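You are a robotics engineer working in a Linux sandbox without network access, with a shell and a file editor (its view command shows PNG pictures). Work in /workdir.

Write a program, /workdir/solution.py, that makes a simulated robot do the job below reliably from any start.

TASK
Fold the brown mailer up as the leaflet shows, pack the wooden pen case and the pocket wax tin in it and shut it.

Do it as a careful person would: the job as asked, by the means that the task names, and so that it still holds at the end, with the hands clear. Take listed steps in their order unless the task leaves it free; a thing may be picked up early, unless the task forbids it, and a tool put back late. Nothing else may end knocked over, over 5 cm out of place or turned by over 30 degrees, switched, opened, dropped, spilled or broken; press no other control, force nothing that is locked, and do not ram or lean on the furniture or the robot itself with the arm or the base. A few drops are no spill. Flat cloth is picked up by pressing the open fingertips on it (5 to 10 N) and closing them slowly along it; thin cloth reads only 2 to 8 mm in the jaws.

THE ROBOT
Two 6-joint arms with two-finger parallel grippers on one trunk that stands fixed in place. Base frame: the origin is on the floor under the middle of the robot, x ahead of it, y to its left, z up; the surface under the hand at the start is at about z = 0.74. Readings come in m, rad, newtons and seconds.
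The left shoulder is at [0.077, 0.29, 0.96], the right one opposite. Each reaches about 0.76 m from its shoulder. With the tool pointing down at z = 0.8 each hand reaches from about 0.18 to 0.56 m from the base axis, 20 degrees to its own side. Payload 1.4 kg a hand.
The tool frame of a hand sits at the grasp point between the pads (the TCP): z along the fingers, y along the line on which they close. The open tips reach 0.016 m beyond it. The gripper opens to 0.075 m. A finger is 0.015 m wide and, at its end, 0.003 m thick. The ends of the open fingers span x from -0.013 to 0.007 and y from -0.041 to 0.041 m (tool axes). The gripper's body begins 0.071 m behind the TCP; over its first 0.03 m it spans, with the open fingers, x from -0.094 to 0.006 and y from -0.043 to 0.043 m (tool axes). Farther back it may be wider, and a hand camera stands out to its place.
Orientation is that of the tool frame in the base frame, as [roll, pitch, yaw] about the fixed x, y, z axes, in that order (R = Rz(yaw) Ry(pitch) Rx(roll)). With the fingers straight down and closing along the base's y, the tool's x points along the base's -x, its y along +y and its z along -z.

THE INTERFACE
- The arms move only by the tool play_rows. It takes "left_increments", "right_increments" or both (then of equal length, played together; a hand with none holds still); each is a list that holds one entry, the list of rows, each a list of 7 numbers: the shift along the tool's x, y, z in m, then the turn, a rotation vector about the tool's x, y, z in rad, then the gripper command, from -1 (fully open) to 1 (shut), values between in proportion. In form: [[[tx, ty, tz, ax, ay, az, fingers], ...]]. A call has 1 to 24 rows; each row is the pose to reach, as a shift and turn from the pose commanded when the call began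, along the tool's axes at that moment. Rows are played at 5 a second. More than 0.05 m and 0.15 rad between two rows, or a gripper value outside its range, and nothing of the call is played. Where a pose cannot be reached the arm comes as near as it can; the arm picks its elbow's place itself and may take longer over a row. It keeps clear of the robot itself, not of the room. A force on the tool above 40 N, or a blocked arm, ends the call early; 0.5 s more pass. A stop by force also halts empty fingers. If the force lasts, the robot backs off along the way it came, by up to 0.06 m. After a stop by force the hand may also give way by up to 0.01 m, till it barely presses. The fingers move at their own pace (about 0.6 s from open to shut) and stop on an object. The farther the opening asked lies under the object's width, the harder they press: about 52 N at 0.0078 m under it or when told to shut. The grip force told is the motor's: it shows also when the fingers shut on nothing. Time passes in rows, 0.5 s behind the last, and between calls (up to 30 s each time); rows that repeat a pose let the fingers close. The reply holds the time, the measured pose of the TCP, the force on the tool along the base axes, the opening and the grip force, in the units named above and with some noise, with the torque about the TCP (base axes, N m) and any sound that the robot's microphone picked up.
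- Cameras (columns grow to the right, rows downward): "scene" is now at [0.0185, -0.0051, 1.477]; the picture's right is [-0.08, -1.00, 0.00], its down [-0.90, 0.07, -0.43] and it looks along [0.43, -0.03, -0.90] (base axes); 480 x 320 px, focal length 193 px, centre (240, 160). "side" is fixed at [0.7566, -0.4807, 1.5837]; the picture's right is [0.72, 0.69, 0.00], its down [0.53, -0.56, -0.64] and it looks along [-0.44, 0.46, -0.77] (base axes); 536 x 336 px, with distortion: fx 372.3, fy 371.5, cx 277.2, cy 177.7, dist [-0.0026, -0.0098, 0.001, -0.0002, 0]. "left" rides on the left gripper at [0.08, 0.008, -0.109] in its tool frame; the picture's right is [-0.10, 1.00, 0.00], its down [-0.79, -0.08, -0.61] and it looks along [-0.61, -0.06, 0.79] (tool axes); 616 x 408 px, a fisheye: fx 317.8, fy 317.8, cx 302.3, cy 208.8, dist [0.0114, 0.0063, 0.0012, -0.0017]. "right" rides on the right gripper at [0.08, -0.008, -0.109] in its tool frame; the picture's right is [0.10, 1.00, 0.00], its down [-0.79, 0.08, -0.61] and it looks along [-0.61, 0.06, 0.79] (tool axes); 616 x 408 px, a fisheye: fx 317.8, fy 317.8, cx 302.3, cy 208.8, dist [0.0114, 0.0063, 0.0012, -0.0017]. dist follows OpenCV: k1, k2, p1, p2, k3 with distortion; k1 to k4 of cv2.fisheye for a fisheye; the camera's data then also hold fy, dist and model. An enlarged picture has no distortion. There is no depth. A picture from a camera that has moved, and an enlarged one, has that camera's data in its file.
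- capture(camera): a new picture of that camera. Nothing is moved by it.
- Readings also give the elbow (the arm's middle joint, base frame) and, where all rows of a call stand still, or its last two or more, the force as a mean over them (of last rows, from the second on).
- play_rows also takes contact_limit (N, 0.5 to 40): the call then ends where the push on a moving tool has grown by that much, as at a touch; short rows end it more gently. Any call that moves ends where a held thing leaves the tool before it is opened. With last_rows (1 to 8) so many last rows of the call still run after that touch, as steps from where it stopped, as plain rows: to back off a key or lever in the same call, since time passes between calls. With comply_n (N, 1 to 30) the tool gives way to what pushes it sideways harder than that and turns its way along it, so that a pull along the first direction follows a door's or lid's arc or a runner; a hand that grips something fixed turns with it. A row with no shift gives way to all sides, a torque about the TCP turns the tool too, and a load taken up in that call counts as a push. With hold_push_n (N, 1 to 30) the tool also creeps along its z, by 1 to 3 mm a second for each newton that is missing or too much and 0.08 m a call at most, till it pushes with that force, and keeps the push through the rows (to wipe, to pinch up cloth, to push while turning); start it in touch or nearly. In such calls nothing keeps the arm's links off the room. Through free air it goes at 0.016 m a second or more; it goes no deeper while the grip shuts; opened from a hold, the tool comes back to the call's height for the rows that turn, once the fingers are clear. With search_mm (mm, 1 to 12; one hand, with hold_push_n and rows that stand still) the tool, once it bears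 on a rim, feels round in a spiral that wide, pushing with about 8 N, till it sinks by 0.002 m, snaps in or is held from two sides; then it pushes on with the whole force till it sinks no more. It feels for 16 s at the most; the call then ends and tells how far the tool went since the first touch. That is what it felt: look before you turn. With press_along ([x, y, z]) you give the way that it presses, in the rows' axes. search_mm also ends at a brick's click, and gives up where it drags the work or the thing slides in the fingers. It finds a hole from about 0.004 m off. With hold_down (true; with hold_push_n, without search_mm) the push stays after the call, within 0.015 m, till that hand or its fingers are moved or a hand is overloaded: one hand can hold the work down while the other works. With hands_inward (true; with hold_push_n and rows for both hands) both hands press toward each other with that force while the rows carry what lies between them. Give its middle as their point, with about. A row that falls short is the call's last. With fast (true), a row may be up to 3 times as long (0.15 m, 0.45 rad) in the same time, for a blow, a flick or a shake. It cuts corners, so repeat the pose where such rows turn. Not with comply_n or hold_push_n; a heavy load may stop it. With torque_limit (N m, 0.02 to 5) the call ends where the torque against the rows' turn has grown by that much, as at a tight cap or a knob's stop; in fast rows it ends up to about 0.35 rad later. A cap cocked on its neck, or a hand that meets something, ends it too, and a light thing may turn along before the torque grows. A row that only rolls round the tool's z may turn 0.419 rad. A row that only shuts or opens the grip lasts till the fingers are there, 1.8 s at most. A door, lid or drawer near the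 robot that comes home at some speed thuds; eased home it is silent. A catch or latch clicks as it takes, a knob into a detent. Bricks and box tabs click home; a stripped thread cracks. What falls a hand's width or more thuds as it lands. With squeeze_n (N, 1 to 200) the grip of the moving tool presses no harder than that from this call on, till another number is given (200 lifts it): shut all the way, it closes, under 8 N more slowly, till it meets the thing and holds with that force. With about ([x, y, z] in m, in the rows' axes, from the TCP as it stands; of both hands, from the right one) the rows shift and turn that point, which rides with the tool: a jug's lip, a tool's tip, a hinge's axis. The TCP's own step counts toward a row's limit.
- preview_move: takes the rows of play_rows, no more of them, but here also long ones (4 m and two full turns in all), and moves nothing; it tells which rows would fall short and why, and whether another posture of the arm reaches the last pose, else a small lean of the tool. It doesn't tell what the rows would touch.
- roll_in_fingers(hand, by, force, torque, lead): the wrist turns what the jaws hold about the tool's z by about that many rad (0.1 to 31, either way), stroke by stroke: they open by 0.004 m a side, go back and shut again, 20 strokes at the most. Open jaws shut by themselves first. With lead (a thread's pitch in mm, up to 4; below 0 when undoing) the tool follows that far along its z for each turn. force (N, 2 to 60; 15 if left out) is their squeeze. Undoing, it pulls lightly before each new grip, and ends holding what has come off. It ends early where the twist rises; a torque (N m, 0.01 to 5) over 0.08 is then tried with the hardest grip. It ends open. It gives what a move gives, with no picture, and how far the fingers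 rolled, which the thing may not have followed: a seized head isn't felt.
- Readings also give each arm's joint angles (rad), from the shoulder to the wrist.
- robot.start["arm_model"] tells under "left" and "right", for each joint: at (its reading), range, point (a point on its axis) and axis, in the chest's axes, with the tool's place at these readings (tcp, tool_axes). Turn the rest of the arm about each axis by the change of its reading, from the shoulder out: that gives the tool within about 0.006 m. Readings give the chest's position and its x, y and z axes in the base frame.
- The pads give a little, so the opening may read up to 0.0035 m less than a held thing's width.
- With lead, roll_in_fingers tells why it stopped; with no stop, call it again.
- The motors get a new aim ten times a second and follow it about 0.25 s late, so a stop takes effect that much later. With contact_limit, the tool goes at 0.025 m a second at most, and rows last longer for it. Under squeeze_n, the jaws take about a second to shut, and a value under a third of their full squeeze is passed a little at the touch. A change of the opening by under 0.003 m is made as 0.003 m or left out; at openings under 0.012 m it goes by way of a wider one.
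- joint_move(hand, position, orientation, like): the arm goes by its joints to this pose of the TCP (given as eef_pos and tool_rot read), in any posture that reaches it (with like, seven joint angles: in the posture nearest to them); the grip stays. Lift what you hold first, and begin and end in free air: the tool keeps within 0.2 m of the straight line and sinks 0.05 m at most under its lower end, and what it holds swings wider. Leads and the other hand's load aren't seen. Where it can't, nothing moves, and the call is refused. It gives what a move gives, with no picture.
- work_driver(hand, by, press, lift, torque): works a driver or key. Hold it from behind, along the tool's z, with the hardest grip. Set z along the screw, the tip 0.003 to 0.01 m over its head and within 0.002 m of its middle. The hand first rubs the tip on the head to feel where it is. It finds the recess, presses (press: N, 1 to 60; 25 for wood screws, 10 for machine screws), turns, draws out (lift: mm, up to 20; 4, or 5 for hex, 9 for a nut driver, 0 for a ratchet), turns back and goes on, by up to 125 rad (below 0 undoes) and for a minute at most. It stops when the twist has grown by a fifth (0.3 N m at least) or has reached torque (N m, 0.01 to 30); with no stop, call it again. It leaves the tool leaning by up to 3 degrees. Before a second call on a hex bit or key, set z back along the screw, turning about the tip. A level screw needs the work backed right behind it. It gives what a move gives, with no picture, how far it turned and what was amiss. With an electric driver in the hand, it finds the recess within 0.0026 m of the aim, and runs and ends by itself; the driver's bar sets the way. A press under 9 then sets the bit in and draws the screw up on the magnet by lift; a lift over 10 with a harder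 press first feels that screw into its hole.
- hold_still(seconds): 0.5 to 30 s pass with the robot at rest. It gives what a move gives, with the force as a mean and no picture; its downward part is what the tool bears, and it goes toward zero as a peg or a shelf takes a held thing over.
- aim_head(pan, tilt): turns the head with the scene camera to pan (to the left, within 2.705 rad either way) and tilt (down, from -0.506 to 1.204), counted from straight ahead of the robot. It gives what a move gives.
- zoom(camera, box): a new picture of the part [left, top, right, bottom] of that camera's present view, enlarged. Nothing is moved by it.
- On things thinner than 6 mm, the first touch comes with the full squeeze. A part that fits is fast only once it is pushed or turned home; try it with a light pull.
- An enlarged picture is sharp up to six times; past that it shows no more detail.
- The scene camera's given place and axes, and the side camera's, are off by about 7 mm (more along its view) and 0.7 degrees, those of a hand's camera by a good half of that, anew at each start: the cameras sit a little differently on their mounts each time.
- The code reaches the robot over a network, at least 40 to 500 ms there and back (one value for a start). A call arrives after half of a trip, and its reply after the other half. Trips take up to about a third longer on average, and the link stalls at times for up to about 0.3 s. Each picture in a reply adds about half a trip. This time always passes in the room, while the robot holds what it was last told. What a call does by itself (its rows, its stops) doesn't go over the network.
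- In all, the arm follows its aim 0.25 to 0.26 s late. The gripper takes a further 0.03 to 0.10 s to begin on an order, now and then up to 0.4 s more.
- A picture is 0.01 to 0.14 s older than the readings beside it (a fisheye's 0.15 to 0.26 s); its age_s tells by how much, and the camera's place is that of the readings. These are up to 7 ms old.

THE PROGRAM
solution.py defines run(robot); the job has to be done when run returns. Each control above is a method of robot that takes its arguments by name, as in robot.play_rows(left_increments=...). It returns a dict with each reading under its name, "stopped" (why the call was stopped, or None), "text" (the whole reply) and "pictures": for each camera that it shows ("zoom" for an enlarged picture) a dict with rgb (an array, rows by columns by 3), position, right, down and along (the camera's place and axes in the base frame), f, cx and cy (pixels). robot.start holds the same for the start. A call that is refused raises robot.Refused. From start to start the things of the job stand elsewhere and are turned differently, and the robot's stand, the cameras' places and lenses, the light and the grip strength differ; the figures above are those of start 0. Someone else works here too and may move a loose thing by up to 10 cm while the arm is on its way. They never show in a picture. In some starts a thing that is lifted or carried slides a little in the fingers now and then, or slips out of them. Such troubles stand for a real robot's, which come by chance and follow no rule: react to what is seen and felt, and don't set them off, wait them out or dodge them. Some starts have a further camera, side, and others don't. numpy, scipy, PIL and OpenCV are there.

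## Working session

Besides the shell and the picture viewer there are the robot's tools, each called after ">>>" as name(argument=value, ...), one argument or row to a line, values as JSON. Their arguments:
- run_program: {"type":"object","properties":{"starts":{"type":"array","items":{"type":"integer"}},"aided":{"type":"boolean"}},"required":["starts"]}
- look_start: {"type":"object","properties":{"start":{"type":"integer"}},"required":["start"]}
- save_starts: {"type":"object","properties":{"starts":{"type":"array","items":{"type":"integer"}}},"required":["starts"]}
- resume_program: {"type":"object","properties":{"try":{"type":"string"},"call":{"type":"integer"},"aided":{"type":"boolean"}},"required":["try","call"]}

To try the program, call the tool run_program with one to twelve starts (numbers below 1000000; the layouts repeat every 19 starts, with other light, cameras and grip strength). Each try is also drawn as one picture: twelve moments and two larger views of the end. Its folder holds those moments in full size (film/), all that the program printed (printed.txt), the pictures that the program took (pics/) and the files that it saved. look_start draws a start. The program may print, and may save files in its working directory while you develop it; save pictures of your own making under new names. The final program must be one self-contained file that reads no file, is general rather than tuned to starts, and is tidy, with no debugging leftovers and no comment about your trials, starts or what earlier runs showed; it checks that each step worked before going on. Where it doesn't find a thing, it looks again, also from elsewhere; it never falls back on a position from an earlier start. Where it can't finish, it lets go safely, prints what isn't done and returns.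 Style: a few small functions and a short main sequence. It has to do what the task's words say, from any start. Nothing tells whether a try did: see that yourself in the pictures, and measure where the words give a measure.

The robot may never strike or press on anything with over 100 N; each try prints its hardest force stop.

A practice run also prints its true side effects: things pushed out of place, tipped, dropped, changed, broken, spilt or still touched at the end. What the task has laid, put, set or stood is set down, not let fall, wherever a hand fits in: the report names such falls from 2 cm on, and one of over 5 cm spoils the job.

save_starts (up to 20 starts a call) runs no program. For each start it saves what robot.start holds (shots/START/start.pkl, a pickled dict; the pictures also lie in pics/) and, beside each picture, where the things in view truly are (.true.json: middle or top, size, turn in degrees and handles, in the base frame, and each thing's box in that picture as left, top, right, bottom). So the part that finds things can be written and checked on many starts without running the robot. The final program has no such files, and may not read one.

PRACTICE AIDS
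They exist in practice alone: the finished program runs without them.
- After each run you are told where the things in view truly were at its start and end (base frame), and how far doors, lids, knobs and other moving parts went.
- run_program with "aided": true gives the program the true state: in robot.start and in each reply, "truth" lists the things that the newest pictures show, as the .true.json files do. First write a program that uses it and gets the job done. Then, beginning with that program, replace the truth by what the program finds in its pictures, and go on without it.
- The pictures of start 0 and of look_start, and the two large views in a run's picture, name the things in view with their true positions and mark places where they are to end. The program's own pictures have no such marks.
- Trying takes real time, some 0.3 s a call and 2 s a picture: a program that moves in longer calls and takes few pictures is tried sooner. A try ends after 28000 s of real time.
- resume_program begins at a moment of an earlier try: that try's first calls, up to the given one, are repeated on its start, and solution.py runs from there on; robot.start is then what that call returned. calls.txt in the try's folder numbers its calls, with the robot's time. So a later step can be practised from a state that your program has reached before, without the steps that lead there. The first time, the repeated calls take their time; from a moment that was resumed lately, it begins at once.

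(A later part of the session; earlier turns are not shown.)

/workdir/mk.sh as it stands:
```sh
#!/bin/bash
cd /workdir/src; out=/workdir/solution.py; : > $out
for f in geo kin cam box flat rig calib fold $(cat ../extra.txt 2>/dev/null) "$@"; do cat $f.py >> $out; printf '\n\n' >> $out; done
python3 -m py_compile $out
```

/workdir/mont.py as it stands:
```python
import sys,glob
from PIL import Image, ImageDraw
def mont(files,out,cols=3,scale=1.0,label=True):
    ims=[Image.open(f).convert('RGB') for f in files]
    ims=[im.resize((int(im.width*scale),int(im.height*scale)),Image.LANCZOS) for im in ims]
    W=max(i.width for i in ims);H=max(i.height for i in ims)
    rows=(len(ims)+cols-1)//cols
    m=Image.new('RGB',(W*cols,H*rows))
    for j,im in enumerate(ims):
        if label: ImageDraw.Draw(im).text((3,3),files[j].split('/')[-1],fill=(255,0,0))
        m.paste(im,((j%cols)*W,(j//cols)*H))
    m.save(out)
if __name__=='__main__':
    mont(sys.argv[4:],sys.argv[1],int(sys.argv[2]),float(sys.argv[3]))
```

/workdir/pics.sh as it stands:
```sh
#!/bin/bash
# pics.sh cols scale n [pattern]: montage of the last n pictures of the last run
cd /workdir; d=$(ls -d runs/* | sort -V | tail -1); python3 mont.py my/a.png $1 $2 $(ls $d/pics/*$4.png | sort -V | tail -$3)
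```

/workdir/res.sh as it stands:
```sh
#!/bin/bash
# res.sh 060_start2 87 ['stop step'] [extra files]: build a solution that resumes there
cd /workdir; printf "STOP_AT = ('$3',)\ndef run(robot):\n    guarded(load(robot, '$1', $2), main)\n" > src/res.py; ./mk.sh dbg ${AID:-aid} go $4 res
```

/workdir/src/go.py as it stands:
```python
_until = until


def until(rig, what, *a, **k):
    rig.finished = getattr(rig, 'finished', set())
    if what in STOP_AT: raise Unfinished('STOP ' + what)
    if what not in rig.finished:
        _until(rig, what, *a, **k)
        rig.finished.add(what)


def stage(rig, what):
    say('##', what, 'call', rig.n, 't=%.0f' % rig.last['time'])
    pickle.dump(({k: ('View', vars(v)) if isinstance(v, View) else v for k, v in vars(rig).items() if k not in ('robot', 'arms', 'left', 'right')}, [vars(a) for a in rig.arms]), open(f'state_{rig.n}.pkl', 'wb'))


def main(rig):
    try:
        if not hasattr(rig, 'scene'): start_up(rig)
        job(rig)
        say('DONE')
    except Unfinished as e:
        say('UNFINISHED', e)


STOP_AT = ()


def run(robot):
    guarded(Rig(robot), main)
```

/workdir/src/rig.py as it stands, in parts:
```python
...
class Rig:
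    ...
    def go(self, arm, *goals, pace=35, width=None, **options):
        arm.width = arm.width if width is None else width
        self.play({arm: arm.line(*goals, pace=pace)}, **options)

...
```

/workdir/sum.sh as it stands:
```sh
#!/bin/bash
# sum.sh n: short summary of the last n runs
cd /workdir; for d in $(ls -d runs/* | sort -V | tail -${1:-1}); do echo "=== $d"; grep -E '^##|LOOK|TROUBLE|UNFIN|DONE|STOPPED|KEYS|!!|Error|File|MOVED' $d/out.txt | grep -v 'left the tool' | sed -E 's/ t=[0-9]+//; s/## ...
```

```bash
cd /workdir; ./sum.sh
```

```text
=== runs/062_start3
 ->box+0,+0,-0 ->box+0,+0,-0 lifting the front wall @125 ->box-0,-2,-0 front wall @141 ->box-0,-2,-0 back wall @158 ->box-0,-1,-1 turning the mailer @183 ->box-226,-26,-113 turning the mailer @193 ->front~86 box+0,-2,-1 turning the mailer @201 ->front~86 box-2,+3,+1 left ears @209 ->box+0,+0,+0 right ears @236 ->box+0,+1,+0 lifting the left side @260 ->box-3,+5,+0 left side wall @272 click, click ->box+0,+0,+0 lifting the right side @308 ->box+1,+3,+0 right side wall @320 click, click ->box+5,+2,+1 ->box+0,+0,+0 packing the pen case @363 382 KEYS {'the right forearm leant on something, up to 5 N': ''} ->lid~-12 tuck~17 box+1,+7,+0 ->box+0,+0,+0 packing the tin @401 425 KEYS {'stops so far': '1, the hardest at 52 N'} 425 STOPPED stopped in row 1 (left hand): the force on the tool passed its limit at 52 N (the readings are from after the stop); the commanded pose is now the measured one TROUBLE stopped in row 1 (left hand): the force on the tool passed its limit at 52 N (the readings are from after the stop); the commanded pose is now the measured one ->box+1,-0,+0 tuck @431 ->ri=99 box-1,+1,+0 left wing @458 470 KEYS {'the right forearm leant on something, up to 9 N': ''} ->lid~-23 box-1,+1,+0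 left wing @486 ->box+0,+1,+0 right wing @504 514 KEYS {'the left forearm leant on something, up to 6 N': ''} ->lid~-23 box+2,-0,-1 shutting the lid @529 530 !! right hand out of reach, approached as far as the arm can: row 16 (row 16: joint 3, 4 at its end (1 is at the shoulder); short by 0.009 m and 0.035 rad) TROUBLE a pose was out of reach ->box+0,+0,+0 shutting the lid @535 ->box-2,+2,+0 UNFINISHED shutting the lid 
```

```bash
cd /workdir
sed -n '/## turning the mailer call 183/,/## the left ears/p' runs/062_start3/out.txt | cut -c1-140; sed -n '/## packing the pen case/,$p' runs/062_start3/out.txt | grep -v STOPPED | cut -c1-140
```

```text
## turning the mailer call 183 t=324
186 gripped r 31,-57,31 e 1,0,-4 F 3,5,1 w0 g0 back=108 lid=-7 box-45,-153,-26
189 carried r -1,101,34 e 0,0,-1 F -4,-5,-2 w0 g0 back=82 lid=-8 box-45,-153,-26
193 LOOK  box-226,-26,-113
## turning the mailer call 193 t=347
196 gripped l 29,-59,35 e -1,-1,0 F 1,0,4 w2 g30 back=78 front=90 box+2,+1,-1
197 carried l -35,197,36 e 3,0,1 F 4,-1,4 w2 g30  box-91,+164,+93
201 LOOK front~86 box+0,-2,-1
## turning the mailer call 201 t=367
204 gripped l -31,-55,35 e -1,3,0 F 0,-1,2 w2 g50 back=76 front=89 box+0,+2,-1
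205 carried l 26,-44,37 e -1,1,2 F -1,0,2 w2 g30  box+32,+23,+21 tilt1
209 LOOK front~86 box-2,+3,+1
## the left ears call 209 t=385
## packing the pen case call 363 t=690
373 round r 434,1,8 e 0,-2,-1 F 2,4,-2 w75 g0  box+0,+0,+0
374 gripped r 434,1,9 e 0,-1,-1 F 3,4,1 w36 g29  box+0,+0,+0
in hand 3,2,3 tilt 0
378 over r -1,7,89 e 1,-1,1 F 3,-7,-2 w36 g29 back=89 box+0,+0,+0
in hand 3,4,2 tilt 1
382 KEYS {'the right forearm leant on something, up to 5 N': ''}
385 down r -3,7,15 e -1,-1,2 F 1,-1,4 w36 g30  box+1,+3,+1 tilt4
394 pushed r 1,15,10 e 1,0,0 F 5,-6,2 w0 g38 lid~-14 box+0,+7,+0
399 LOOK lid~-12 tuck~17 box+1,+7,+0
pen case 440,4,743 in box -6,27,3 -179
401 LOOK  box+0,+0,+0
tin 421,436,740 in box -439,21,0 -77
## packing the tin call 401 t=742
411 round l -441,25,10 e 0,1,2 F -3,5,-1 w75 g0  box+0,+0,+0
412 gripped l -441,25,10 e -1,2,2 F -3,5,0 w49 g30  box+0,+0,+0
in hand 1,0,-1 tilt 0
416 over l 0,-14,85 e 0,-5,-1 F -4,-5,-1 w49 g30  box+0,+0,+0
in hand 1,2,-4 tilt 2
424 down l 2,-11,21 e 2,-2,10 F 1,-2,18 w49 g30  box+0,+0,+0
425 KEYS {'stops so far': '1, the hardest at 52 N'}
TROUBLE stopped in row 1 (left hand): the force on the tool passed its limit at 52 N (the readings are from after the stop); the commanded p
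431 LOOK  box+1,-0,+0
tin 404,-6,753 in box 2,-9,13 -126
## the tuck call 431 t=782
438 clamp r 97,-19,33 e 0,1,-2 F 1,2,8 w9 g32 ro=90 box+0,+0,+1
444 pinched l -55,78,200 e 0,-3,-4 F -3,-3,0 w2 g26 tuck=40 box+0,+1,+0
448 folded l -55,119,148 e 0,5,4 F -3,-5,4 w2 g25 back=85 lid=-43 tuck=120 box+0,+1,+0
450 back l -55,79,191 e 0,4,3 F -1,0,-1 w2 g26 back=89 lid=-20 tuck=67 box+0,+1,+0
458 LOOK ri=99 box-1,+1,+0
## the left wing call 458 t=838
464 hold r 44,-19,2 e 3,-1,-4 F 1,-1,22 w0 g38  box+0,+0,+0
469 pinched l -116,70,118 e 4,-7,1 F -4,-2,5 w2 g50 lw=10 box+0,+2,-1
470 KEYS {'the right forearm leant on something, up to 9 N': ''}
470 turned l -85,46,127 e -1,1,1 F -5,-3,0 w2 g30 lid=-16 tuck=65 lw=99 box-1,+1,+1
473 open l -106,49,124 e -1,1,-1 F 1,1,3 w40 g0 lw=57 box-1,+1,+1
478 before l -124,84,115 e 0,2,2 F 4,-7,1 w62 g0 lid~-18 box-1,+1,+1
479 swept l -56,68,113 e -4,0,-1 F -2,-6,2 w16 g0 lid=-15 lw=164 box-1,+1,+1
480 pinched l -55,67,113 e -3,-1,-1 F -4,-4,4 w7 g25 lid=-12 lw=172 box-1,+1,+0
482 out l -101,67,118 e 0,0,1 F 4,-6,1 w62 g0 lw=82 box-1,+1,+0
486 LOOK lid~-23 box-1,+1,+0
## the left wing call 486 t=899
492 hold r 44,-18,3 e 2,0,-4 F 0,-2,20 w0 g39  box+0,+0,+0
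496 before l -110,72,115 e 0,-5,-3 F 0,0,3 w62 g0  box+0,+0,+0
497 swept l -56,72,113 e -4,-2,0 F -2,-6,3 w14 g1 lid=-16 lw=170 box+0,+0,+0
498 pinched l -55,69,113 e -3,-6,0 F -4,-5,4 w7 g36 lid=-12 lw=172 box+0,+1,+0
500 out l -103,76,121 e -1,1,2 F 2,-7,1 w62 g0 lid=-21 lw=103 box+0,+1,+0
504 LOOK  box+0,+1,+0
## the right wing call 504 t=942
509 hold l -42,-20,4 e 0,-2,-2 F -1,-2,24 w0 g37  box+0,+0,+0
513 pinched r 117,70,119 e -3,-10,3 F 2,-2,5 w2 g30 rw=11 box+0,+1,+1
514 KEYS {'the left forearm leant on something, up to 6 N': ''}
514 turned r 86,45,126 e 2,-1,0 F 5,-4,1 w2 g30 rw=99 lid=-15 box+2,-0,-1
517 open r 107,50,127 e 1,2,2 F 0,-1,3 w40 g0 rw=57 box+2,-0,-1
521 before r 124,83,113 e 0,0,1 F 0,1,1 w62 g0 lid~-18 box+2,-0,-1
522 swept r 57,68,111 e 4,-1,-2 F 3,0,1 w16 g1 rw=166 lid=-16 box+2,-0,-1
523 pinched r 56,66,112 e 3,-3,-2 F 4,-3,4 w7 g23 rw=172 lid=-12 box+2,-0,-1
525 out r 102,67,119 e 0,-1,2 F -4,-7,1 w59 g0 rw=98 box+2,-0,-1
529 LOOK lid~-23 box+2,-0,-1
## shutting the lid call 529 t=1000
530 !! right hand out of reach, approached as far as the arm can: row 16 (row 16: joint 3, 4 at its end (1 is at the shoulder); short by 0.0
TROUBLE a pose was out of reach
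535 LOOK  box+0,+0,+0
## shutting the lid call 535 t=1010
541 over r 25,7,131 e 7,-3,-1 F -4,6,5 w50 g6 back=91 lid=23 tuck=115 box+0,+2,+0
542 bent r 25,-31,79 e 6,-3,-7 F 0,-1,5 w38 g5 lid=70 box+0,+2,+0
543 open r 16,-28,100 e -2,21,9 F 3,-4,5 w71 g7 lid=51 tuck=86 box-5,+7,+0
546 home r 18,-51,64 e -1,4,2 F 2,1,15 w70 g1 lid=84 tuck=65 box-2,+3,+0
548 away r 20,-50,133 e 1,5,1 F 1,1,-3 w69 g0 lid=53 tuck=60 box-2,+2,+0
550 LOOK  box-2,+2,+0
UNFINISHED shutting the lid
rbe=90 rw=98 back~91 ro=90 rt=80 lid~53 ri=99 rfe=90 tuck~60 front~91 li=100 lbe=90 lfe=90 lt=80 lo=90 lw=103 box+0,+0,+0
STATE end call 550
```

```bash
cd /workdir; ./pics.sh 4 0.75 12
```

```text
(no output)
```

View /workdir/my/a.png

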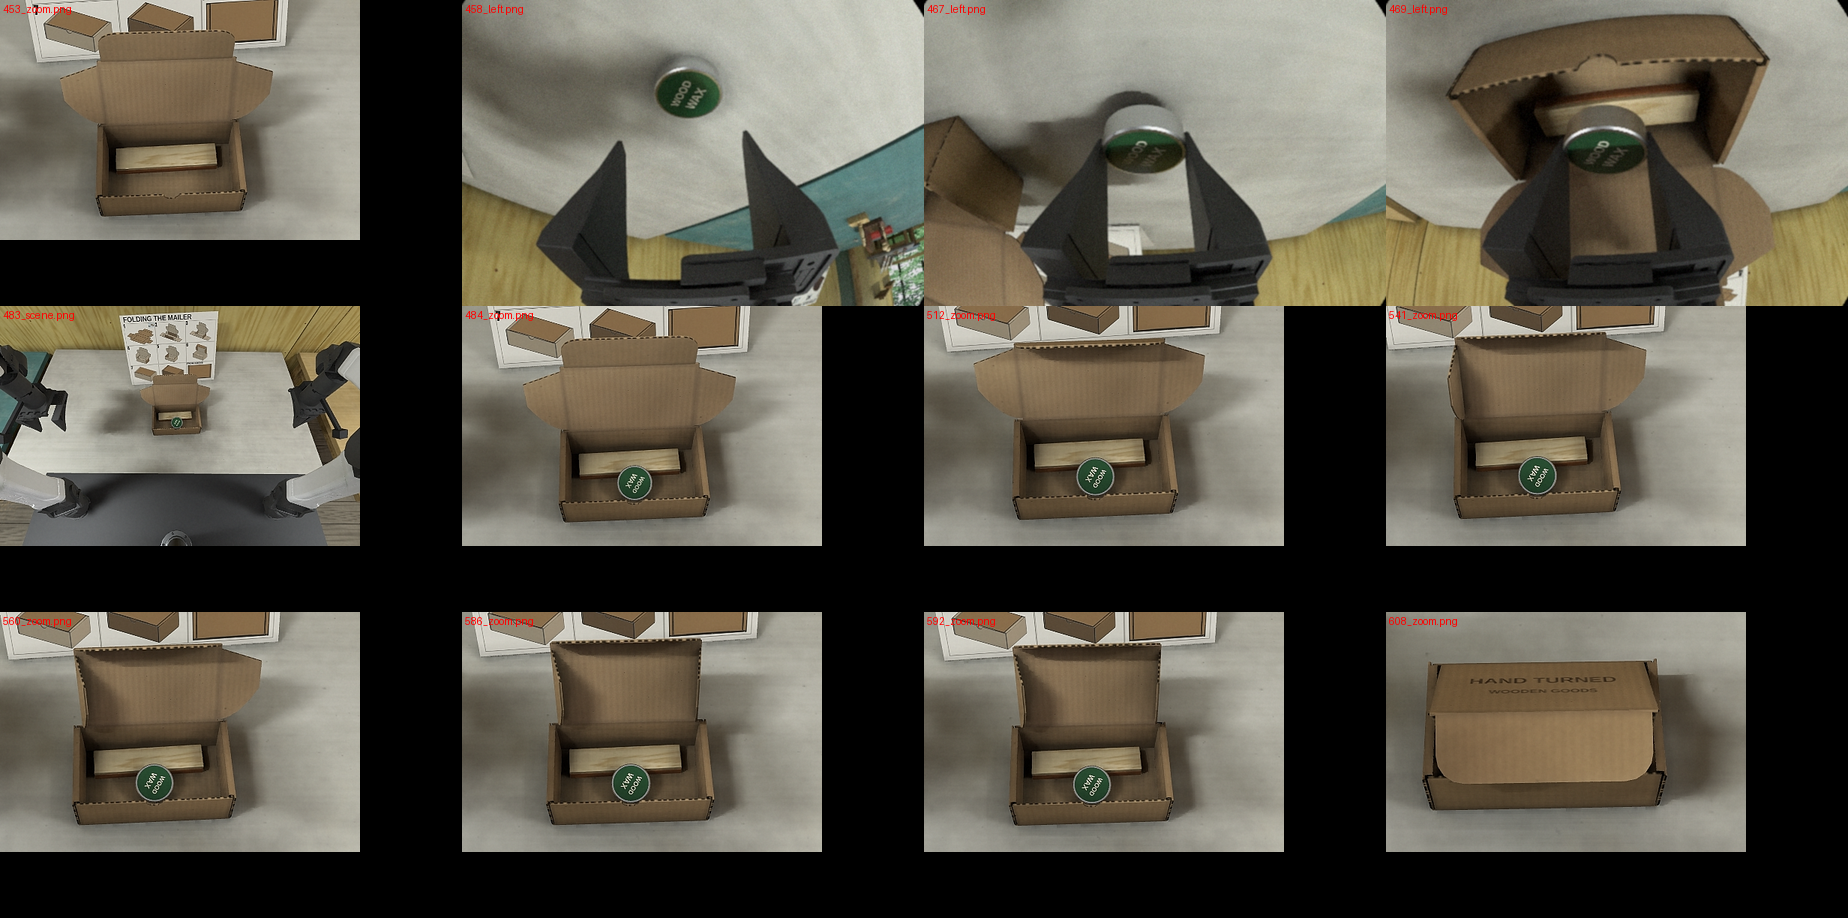

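```bash
cd /workdir && ls && wc -l src/*.py
```

```text
__pycache__
chk.py
dev.py
extra.txt
last.sh
mk.sh
mont.py
my
old
pics
pics.sh
res.sh
runs
shots
solution.py
src
start0
sum.sh
t1.py
t2.py
t3.py
t4.py
t5.py
t6.py
   56 src/aid.py
   47 src/box.py
   49 src/calib.py
   28 src/cam.py
  109 src/dbg.py
   21 src/e10.py
   36 src/e11.py
   31 src/e5.py
   21 src/e6.py
   13 src/e7.py
   28 src/e8.py
   23 src/e9.py
   95 src/flat.py
  360 src/fold.py
   76 src/geo.py
   30 src/go.py
   57 src/kin.py
  122 src/lid.py
   83 src/main.py
  104 src/pack.py
    3 src/res.py
  143 src/rig.py
 1535 total
```

```bash
cd /workdir && cat src/geo.py src/kin.py src/cam.py src/box.py
```

```text
"""Folds the mailer in the leaflet's order, packs the pen case and the tin, and shuts the lid.

Lengths are in mm and angles in degrees (joint angles in rad). The mailer's frame lies on the table under the middle
of its floor: X runs along the box to the right, Y from the front wall toward the lid, Z up.
"""
import re

import cv2
import numpy as np
from scipy.optimize import least_squares
from scipy.spatial.transform import Rotation


# ---------------------------------------------------------------- geometry

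UP = np.array([0, 0, 1.0])


def unit(v):
    return np.asarray(v, float) / np.linalg.norm(v)


def rot(axis, deg):
    axis = np.eye(3)['xyz'.index(axis)] if isinstance(axis, str) else unit(axis)
    return cv2.Rodrigues(np.radians(deg) * axis)[0]


def rotvec(R):
    return Rotation.from_matrix(R).as_rotvec()


def pose(p=(0, 0, 0), R=np.eye(3)):
    T = np.eye(4)
    T[:3, :3], T[:3, 3] = R, p
    return T


def inv(T):
    return pose(-T[:3, :3].T @ T[:3, 3], T[:3, :3].T)


def apply(T, P):
    return np.asarray(P, float) @ T[:3, :3].T + T[:3, 3]


def about(point, axis, deg):
    R = rot(axis, deg)
    return pose(point - R @ point, R)


def nudge(x):
    return pose(x[:3], cv2.Rodrigues(np.radians(x[3:6]))[0])


def slide(x):
    return pose([x[0], x[1], 0], rot('z', x[2]))


def heading(T):
    return np.degrees(np.arctan2(T[1, 0], T[0, 0]))


def gap(A, B):
    return np.linalg.norm(B[:3, 3] - A[:3, 3]), np.degrees(np.linalg.norm(rotvec(A[:3, :3].T @ B[:3, :3])))


def between(A, B, u):
    turn = cv2.Rodrigues(u * rotvec(A[:3, :3].T @ B[:3, :3]))[0]
    return pose(A[:3, 3] + u * (B[:3, 3] - A[:3, 3]), A[:3, :3] @ turn)


def steps(A, B, mm, deg):
    """Poses from A (left out) to B that lie no farther apart than this."""
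    d, a = gap(A, B)
    n = int(max(d / mm, a / deg)) + 1
    return [between(A, B, (k + 1) / n) for k in range(n)]
# ---------------------------------------------------------------- the arms
# Hand poses are those of the fingertips: the tool frame, moved forward to the fingers' end.

SIDE = {'left': 1, 'right': -1}
TIP = pose([0, 0, 16])
Q_LOW = np.array([-2.583, -1.535, 0.035, -1.535, 0.035, -2.059])
Q_HIGH = np.array([3.019, 2.059, 3.054, 1.535, 3.106, 2.059])
FRICTION = np.array([7, 23, 16, 22, 22, 26]) / 1000
SAG = np.array([0, 3, 4, 0, 0, 0]) / 1000
LEANS = [(np.cos(a), np.sin(a), 0) for a in np.arange(8) * np.pi / 4] + [(0, 0, 1), (0, 0, -1)]
STIFFNESS = np.array([80, 80, 80, 40, 10, 10]) * 1000


def joints(side, T):
    """Joint angles (elbow up) for the hand pose T; a pose beyond reach gives a stretched elbow."""
    R = T[:3, :3]
    w = T[:3, 3] - R @ [44, 0, 182.3] - [60, 300 * side, 960]
    swing = np.arctan2(w[1], w[0])
    back = rot('z', -np.degrees(swing))
    z = back @ R[:, 2]
    pitch, yaw = (np.arctan2(-z[2], z[0]) + np.pi / 2) % (2 * np.pi) - np.pi / 2, np.arcsin(np.clip(z[1], -1, 1))
    r, h = np.hypot(w[0], w[1]) - 20 - 74 * np.cos(pitch), w[2] + 74 * np.sin(pitch)
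    a, b = 264, np.hypot(245, 60)
    d = np.clip(np.hypot(r, h), a - b + 0.01, a + b - 0.01)
    upper = np.arctan2(h, r) + np.arccos((a * a + d * d - b * b) / (2 * a * d))
    fore = upper - np.pi + np.arccos((a * a + b * b - d * d) / (2 * a * b)) - np.arctan2(60, 245)
    y = (back.T @ rot('y', np.degrees(pitch)) @ rot('z', np.degrees(yaw))).T @ R[:, 1]
    return np.array([-side * swing, np.pi / 2 - upper, upper - fore, pitch + fore, np.pi / 2 + side * yaw,
                     -side * np.arctan2(y[2], y[1])])


def margin(side, T):
    """How far (rad) the pose stays from the joint limits and from the stretched elbow."""
    q = joints(side, T)
    short = gap(forward(side, q)[0], T)[0] if q[2] < 0.3 else 0
    return min((q - Q_LOW).min(), (Q_HIGH - q).min(), q[2] - 0.3 - short / 100)


def reachable(side, T):
    """The pose T, leaned about the fingertips just so far that the arm reaches it with some room."""
    for _ in range(30):
        if margin(side, T) > 0.1:
            break
        T = max((T @ nudge([0, 0, 0, *turn]) for turn in LEANS), key=lambda T: margin(side, T))
    return T


def forward(side, q):
    """Hand pose and its 6 x 6 Jacobian at these joint angles."""
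    points = np.array([[60, 0, 0], [80, 0, 0], [80, 0, 264], [325, 0, 324], [399, 0, 324], [434, 0, 324]])
    axes = np.array([[0, 0, -side], [0, 1, 0], [0, 1, 0], [0, 1, 0], [0, 0, side], [-side, 0, 0]])
    T, lines = pose([0, 300 * side, 960]), []
    for p, a, turn in zip(points, axes, np.degrees(q) - [0, 0, 90, 0, 90, 0]):
        lines.append((apply(T, p), T[:3, :3] @ a))
        T = T @ about(p, a, turn)
    T = T @ pose([581.3, 0, 280], rot('y', 90))
    return T, np.array([[*np.cross(a, T[:3, 3] - p), *a] for p, a in lines]).T
# ---------------------------------------------------------------- pictures

class View:
    """One picture with its camera: T is the camera's pose (x right, y down, z along)."""

    def __init__(self, pic):
        self.rgb = np.asarray(pic['rgb'], np.float32)
        axes = Rotation.from_matrix(np.array([pic['right'], pic['down'], pic['along']]).T).as_matrix()
        self.T = pose(np.array(pic['position']) * 1000, axes)
        self.f = np.array([pic['f'], pic.get('fy', pic['f'])])
        self.c = np.array([pic['cx'], pic['cy']]) - 0.5
        self.k = np.array(pic['dist']) if pic.get('model') == 'fisheye' else None

    def pixels(self, P, T=None):
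        q = apply(inv(self.T if T is None else T), P)
        if self.k is None:
            return self.c + self.f * q[..., :2] / np.maximum(q[..., 2:], 1)
        r = np.linalg.norm(q[..., :2], axis=-1, keepdims=True) + 1e-9
        a = np.arctan2(r, q[..., 2:])
        return self.c + self.f * q[..., :2] / r * a * np.polyval([*self.k[::-1], 1], a * a)

    def inside(self, uv, rim=2):
        h, w = self.rgb.shape[:2]
        return (uv[..., 0] > rim) & (uv[..., 0] < w - 1 - rim) & (uv[..., 1] > rim) & (uv[..., 1] < h - 1 - rim)

    def sample(self, uv):
        uv = uv.astype(np.float32)
        return cv2.remap(self.rgb, uv[..., 0], uv[..., 1], cv2.INTER_LINEAR, borderMode=cv2.BORDER_REPLICATE)
# ---------------------------------------------------------------- the mailer

TABLE = 740
# Right half of the flat blank's outline.
HALF = np.array([(0, -108.5), (5, -110), (9, -114), (10.5, -119), (98.5, -119), (98.5, -117.3), (126.5, -115.4),
                 (151.6, -101), (151.5, -64), (148.5, -60.5), (151, -59), (163, -59), (163, -55), (228.6, -52),
                 (228.6, 52), (163, 55), (163, 59), (151, 59), (148.5, 60.5), (151.5, 64), (151.5, 101), (126.5, 115.3),
                 (98.5, 117.3), (98.5, 120), (91, 120), (91, 122), (97, 123), (108, 128), (119.8, 138.2),
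                 (130.7, 153.2), (142, 169.3), (142, 207), (91, 224.6), (91, 232), (85.3, 232), (85.3, 267),
                 (83.8, 274.5), (79.5, 281), (73, 285.5), (65.3, 287), (0, 287)])
OUTLINE = np.r_[HALF, HALF[-2:0:-1] * [-1, 1]]


def both_halves(half):
    return half + [(-x, y) for x, y in half[::-1]]


def make_panels():
    """Each panel's parent, a point on its crease, the crease's axis and its convex outline in the flat blank."""
    ear = [(97.3, 60.5), (148.5, 60.5), (151.5, 64), (151.5, 101), (126.5, 115.3), (97.3, 117.3)]
    panels = {'floor': (None, 0, 0, both_halves([(100.7, -57.5), (100.7, 57.5)])),
              'front': ('floor', (0, -57.5), (-1, 0), both_halves([(98.5, -119), (98.5, -57.5)])),
              'back': ('floor', (0, 57.5), (1, 0), both_halves([(98.5, 57.5), (98.5, 119)])),
              'lid': ('back', (0, 118.6), (1, 0), both_halves([(91, 118.6), (91, 231)])),
              'tuck': ('lid', (0, 230), (1, 0), both_halves([(85.3, 230), (85.3, 267), (83.8, 274.5), (79.5, 281),
                                                             (73, 285.5), (65.3, 287)]))}
    for end, u in (('left', -1), ('right', 1)):
        for name, parent, shape in (
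                ('front ear', 'front', [(x, -y) for x, y in ear]), ('back ear', 'back', ear),
                ('outer', 'floor', [(100.7, -59), (162.5, -59), (162.5, 59), (100.7, 59)]),
                ('top', end + ' outer', [(161.8, -55), (168.8, -55), (168.8, 55), (161.8, 55)]),
                ('inner', end + ' top', [(168.8, -55), (228.6, -52), (228.6, 52), (168.8, 55)]),
                ('wing', 'lid', [(89.5, 122), (97, 123), (108, 128), (119.8, 138.2), (142, 169.3), (142, 207),
                                 (89.5, 225)])):
            panels[f'{end} {name}'] = parent, (u * shape[0][0], 0), (0, -u), [(u * x, y) for x, y in shape]
    return panels


PANELS = make_panels()


def folded(name, angles):
    """Where the creases' angles put this panel: from the flat blank's coordinates to the mailer's frame."""
    parent, point, axis, _ = PANELS[name]
    if parent is None:
        return np.eye(4)
    return folded(parent, angles) @ about(np.array([*point, 1.5]), [*axis, 0], angles.get(name, 0))
```

```bash
cd /workdir && cat src/rig.py src/calib.py
```

```text
# ---------------------------------------------------------------- moving the arms

class Trouble(Exception):
    """A step did not go as it should."""


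class Arm:
    """One arm: where it is meant to be (aim), and the command that gets a soft arm with friction there."""

    def __init__(self, name, reply):
        self.name, self.side, self.u = name, SIDE[name], -SIDE[name]
        self.zero, self.mount, self.width = np.zeros(6), np.eye(4), 75
        self.note(reply)
        self.restart()

    def restart(self):
        self.lead, self.trim = np.zeros((2, 6))
        self.force, self.point = np.zeros((2, 3))
        self.sent, self.aim, self.q = self.read @ inv(TIP), self.now(), self.joints_now()

    def note(self, reply):
        R = Rotation.from_euler('xyz', reply[self.name + '_tool_rot']).as_matrix()
        self.read = pose(np.array(reply[self.name + '_eef_pos']) * 1000, R) @ TIP
        self.opening = reply[self.name + '_width'] * 1000

    def joints_now(self):
        return joints(self.side, self.read) + self.zero

    def now(self):
        return forward(self.side, self.joints_now())[0]

    def command(self, T, force=None, width=None):
        """The row (pose, width) that takes the hand to T, pushing with its force and leaning into each joint's
        friction."""
        self.force = self.force if force is None else force
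        self.width = self.width if width is None else width
        T = reachable(self.side, T)
        q = joints(self.side, T)
        q += forward(self.side, q)[1].T @ np.r_[self.force, np.cross(T[:3, :3] @ self.point, self.force)] / STIFFNESS
        lead = np.clip(self.lead + (q - self.q) / 0.002, -1, 1)
        self.trim *= np.clip(1 - abs(lead - self.lead) / 2, 0, 1) * np.exp(-abs(q - self.q) / 0.5)
        self.aim, self.q, self.lead = T, q, lead
        q = np.clip(q - self.zero + lead * FRICTION - SAG + self.trim, Q_LOW + 0.01, Q_HIGH - 0.01)
        return forward(self.side, q)[0] @ inv(TIP), self.width

    def line(self, *goals, pace=35):
        """Poses from the present aim through the goals, a row apart."""
        return [T for A, B in zip([self.aim, *goals], goals) for T in steps(A, B, pace, min(pace / 2.2, 7.5))]

    def miss(self):
        """How far the worse fingertip is from its aim."""
        tips = [[0, 20, 0], [0, -20, 0], [0, 0, -30]]
        return np.linalg.norm(apply(self.now(), tips) - apply(self.aim, tips), axis=1).max()

    def correct(self):
        error = joints(self.side, self.aim) - self.joints_now()
        off = abs(error) > [0.002, 0.002, 0.002, 0.003, 0.004, 0.008]
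        short = off & (error * self.lead > 0)
        self.trim = np.where(short, self.trim + error, np.where(off, 0, self.trim)).clip(-0.09, 0.09)
        self.lead = np.where(off, np.sign(error), self.lead)


class Rig:
    """The robot, with what is known of the mailer: its pose (box) and the angles of its creases."""

    def __init__(self, robot):
        self.robot = robot
        self.left, self.right = self.arms = [Arm(name, robot.start) for name in SIDE]
        self.box, self.angles, self.items = np.eye(4), dict.fromkeys(PANELS, 0.0), {}
        self.head, self.clicks, self.loose, self.wanted = np.eye(4), 0, set(), None

    def call(self, control, **arguments):
        reply = getattr(self.robot, control)(**arguments)
        for arm in self.arms:
            if arm.name + '_eef_pos' in reply:
                arm.note(reply)
        self.clicks += str(reply.get('heard')).count('click')
        return reply

    def other(self, arm):
        return self.left if arm is self.right else self.right

    def play(self, paths, **options):
        """Plays one path for each arm, together. A path's entries are poses, or (pose, force, width)."""
        n = max(map(len, paths.values()))
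        rows = [[arm.command(*e) if isinstance(e, tuple) else arm.command(e) for e in (path + path[-1:] * n)[:n]]
                for arm, path in paths.items()]
        self.send(list(paths), list(zip(*rows)), options)

    def send(self, arms, goals, options):
        """Sends goals, each a (pose, width) for every arm, in rows and calls of a size that the robot takes."""
        rows = [[(arm.sent, arm.width) for arm in arms]]
        for goal in goals:
            pairs = [(A, B, width) for (A, _), (B, width) in zip(rows[-1], goal)]
            n = max(len(steps(A, B, 49, 8.5)) for A, B, _ in pairs)
            rows += [[(between(A, B, (k + 1) / n), width) for A, B, width in pairs] for k in range(n)]
        for i in range(1, len(rows), 24):
            increments = {}
            for arm, part in zip(arms, zip(*rows[i:i + 24])):
                moves = [(inv(arm.sent) @ T, 1 - width / 37.5) for T, width in part]
                increments[arm.name + '_increments'] = [
                    [np.r_[T[:3, 3] / 1000, rotvec(T[:3, :3]), grip].tolist() for T, grip in moves]]
                arm.sent = part[-1][0]
            reply = self.call('play_rows', **increments, **options)
            if 'left the tool' in str(reply['stopped']):
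                idle = [(arm, arm.sent) for arm in self.arms if arm not in arms]
                for arm in self.arms:
                    arm.sent = arm.read @ inv(TIP)
                for arm, T in idle:
                    self.send([arm], [[(T, arm.width)]], {})
                return self.send(arms, rows[i + int(re.search(r'row (\d+)', reply['stopped'])[1]) - 1:], options)
            if reply['stopped'] or 'out of reach' in reply['text']:
                for arm in self.arms if reply['stopped'] else arms:
                    arm.restart()
                raise Trouble(reply['stopped'] or 'a pose was out of reach')

    def jump(self, arm, T):
        """Goes to T by the joints, after which the robot's command is known exactly."""
        goal = arm.command(T, np.zeros(3))[0]
        self.call('joint_move', hand=arm.name, position=(goal[:3, 3] / 1000).tolist(),
                  orientation=Rotation.from_matrix(goal[:3, :3]).as_euler('xyz').tolist())
        arm.sent = goal

    def go(self, arm, *goals, pace=35, width=None, **options):
        arm.width = arm.width if width is None else width
        self.play({arm: arm.line(*goals, pace=pace)}, **options)

    def settle(self, arm, within=1.5, tries=3):
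        for _ in range(tries):
            if arm.miss() > within:
                arm.correct()
                self.play({arm: [arm.aim] * 2})

    def grip(self, arm, width, force=200):
        self.go(arm, arm.aim, width=width, squeeze_n=force)

    def press(self, arm, newtons, point=(0, 0, 0)):
        arm.force, arm.point = np.array([0, 0, -newtons], float), np.array(point, float)
        self.play({arm: [arm.aim] * 2})

    def at(self, p, R, tip=(0, 0, 0)):
        """The hand pose with this point of the hand at p; p and R are in the mailer's frame."""
        return self.box @ pose(p, R) @ pose(-np.array(tip))
# ---------------------------------------------------------------- learning where the hands truly are

DOWN = np.diag([-1.0, 1.0, -1.0])


def survey_poses(side, centre):
    x, y = np.clip(centre[0], 330, 400), side * np.clip(side * centre[1], -40, 120)
    table = [(0, 50, 900, 0, 0, 0), (0, 140, 840, -90, 0, 0), (0, 40, 830, -90, -40, 0), (30, 20, 830, -30, -15, -25),
             (-20, 80, 830, 0, -45, 0), (-10, 100, 840, 45, 0, 0), (-20, 120, 840, -45, 20, 0), (-30, 20, 830, -60, 0, 15)]
    return [pose([x + dx, y + side * dy, z], rot('y', pitch) @ rot('x', side * roll) @ rot('z', side * yaw) @ DOWN) @ TIP
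            for dx, dy, z, yaw, roll, pitch in table]


def survey(rig, arm):
    """Pictures of the flat blank from several postures: what the joints read and where the camera truly was."""
    shots, tips, drift = [], [], np.eye(4)
    for T in survey_poses(arm.side, rig.box[:3, 3]):
        if margin(arm.side, T) < 0.08:
            continue
        rig.go(arm, T, T, pace=42)
        view = View(rig.call('capture', camera=arm.name)['pictures'][arm.name])
        camera, information, count = fit_rim(view, inv(rig.box) @ drift @ view.T, (40, 25, 12, 6, 3, 3))
        tips.append([tip_pixel(view.rgb.mean(2), p) for p in view.pixels(apply(arm.read, TIPS))])
        if count > 70:
            drift = rig.box @ camera @ inv(view.T)
            shots.append((joints(arm.side, arm.read), camera, np.linalg.inv(information)))
    return shots, np.median(tips, 0), view, inv(arm.read) @ view.T


def calibrate(rig, surveys):
    """Finds the joints' zero errors, the cameras' mounts and the blank's pose that explain both surveys."""
    def residuals(x):
        box, out = rig.box @ slide(x[:3]), []
        for arm, (shots, tips, view, mount), p in zip(rig.arms, surveys, x[3:].reshape(2, 12)):
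            mount = mount @ nudge(p[6:])
            for q, camera, spread in shots:
                E = inv(box @ camera) @ forward(arm.side, q + np.radians(p[:6]))[0] @ mount
                root = np.linalg.cholesky(spread + np.diag([1] * 3 + [0.3] * 3) ** 2)
                out += list(np.linalg.solve(root, np.r_[E[:3, 3], np.degrees(rotvec(E[:3, :3]))]))
            out += list((view.pixels(TIPS, mount) - tips).ravel() / 0.5)
            out += list(p / np.repeat([1.5, 4, 0.8], [6, 3, 3]))
        return np.array(out)

    x = least_squares(residuals, np.zeros(27), loss='soft_l1', f_scale=2).x
    rig.box = rig.box @ slide(x[:3])
    for arm, p in zip(rig.arms, x[3:].reshape(2, 12)):
        arm.zero, arm.mount = np.radians(p[:6]), nudge(p[6:])
        arm.q = arm.q + arm.zero
        arm.aim = forward(arm.side, arm.q)[0]
```

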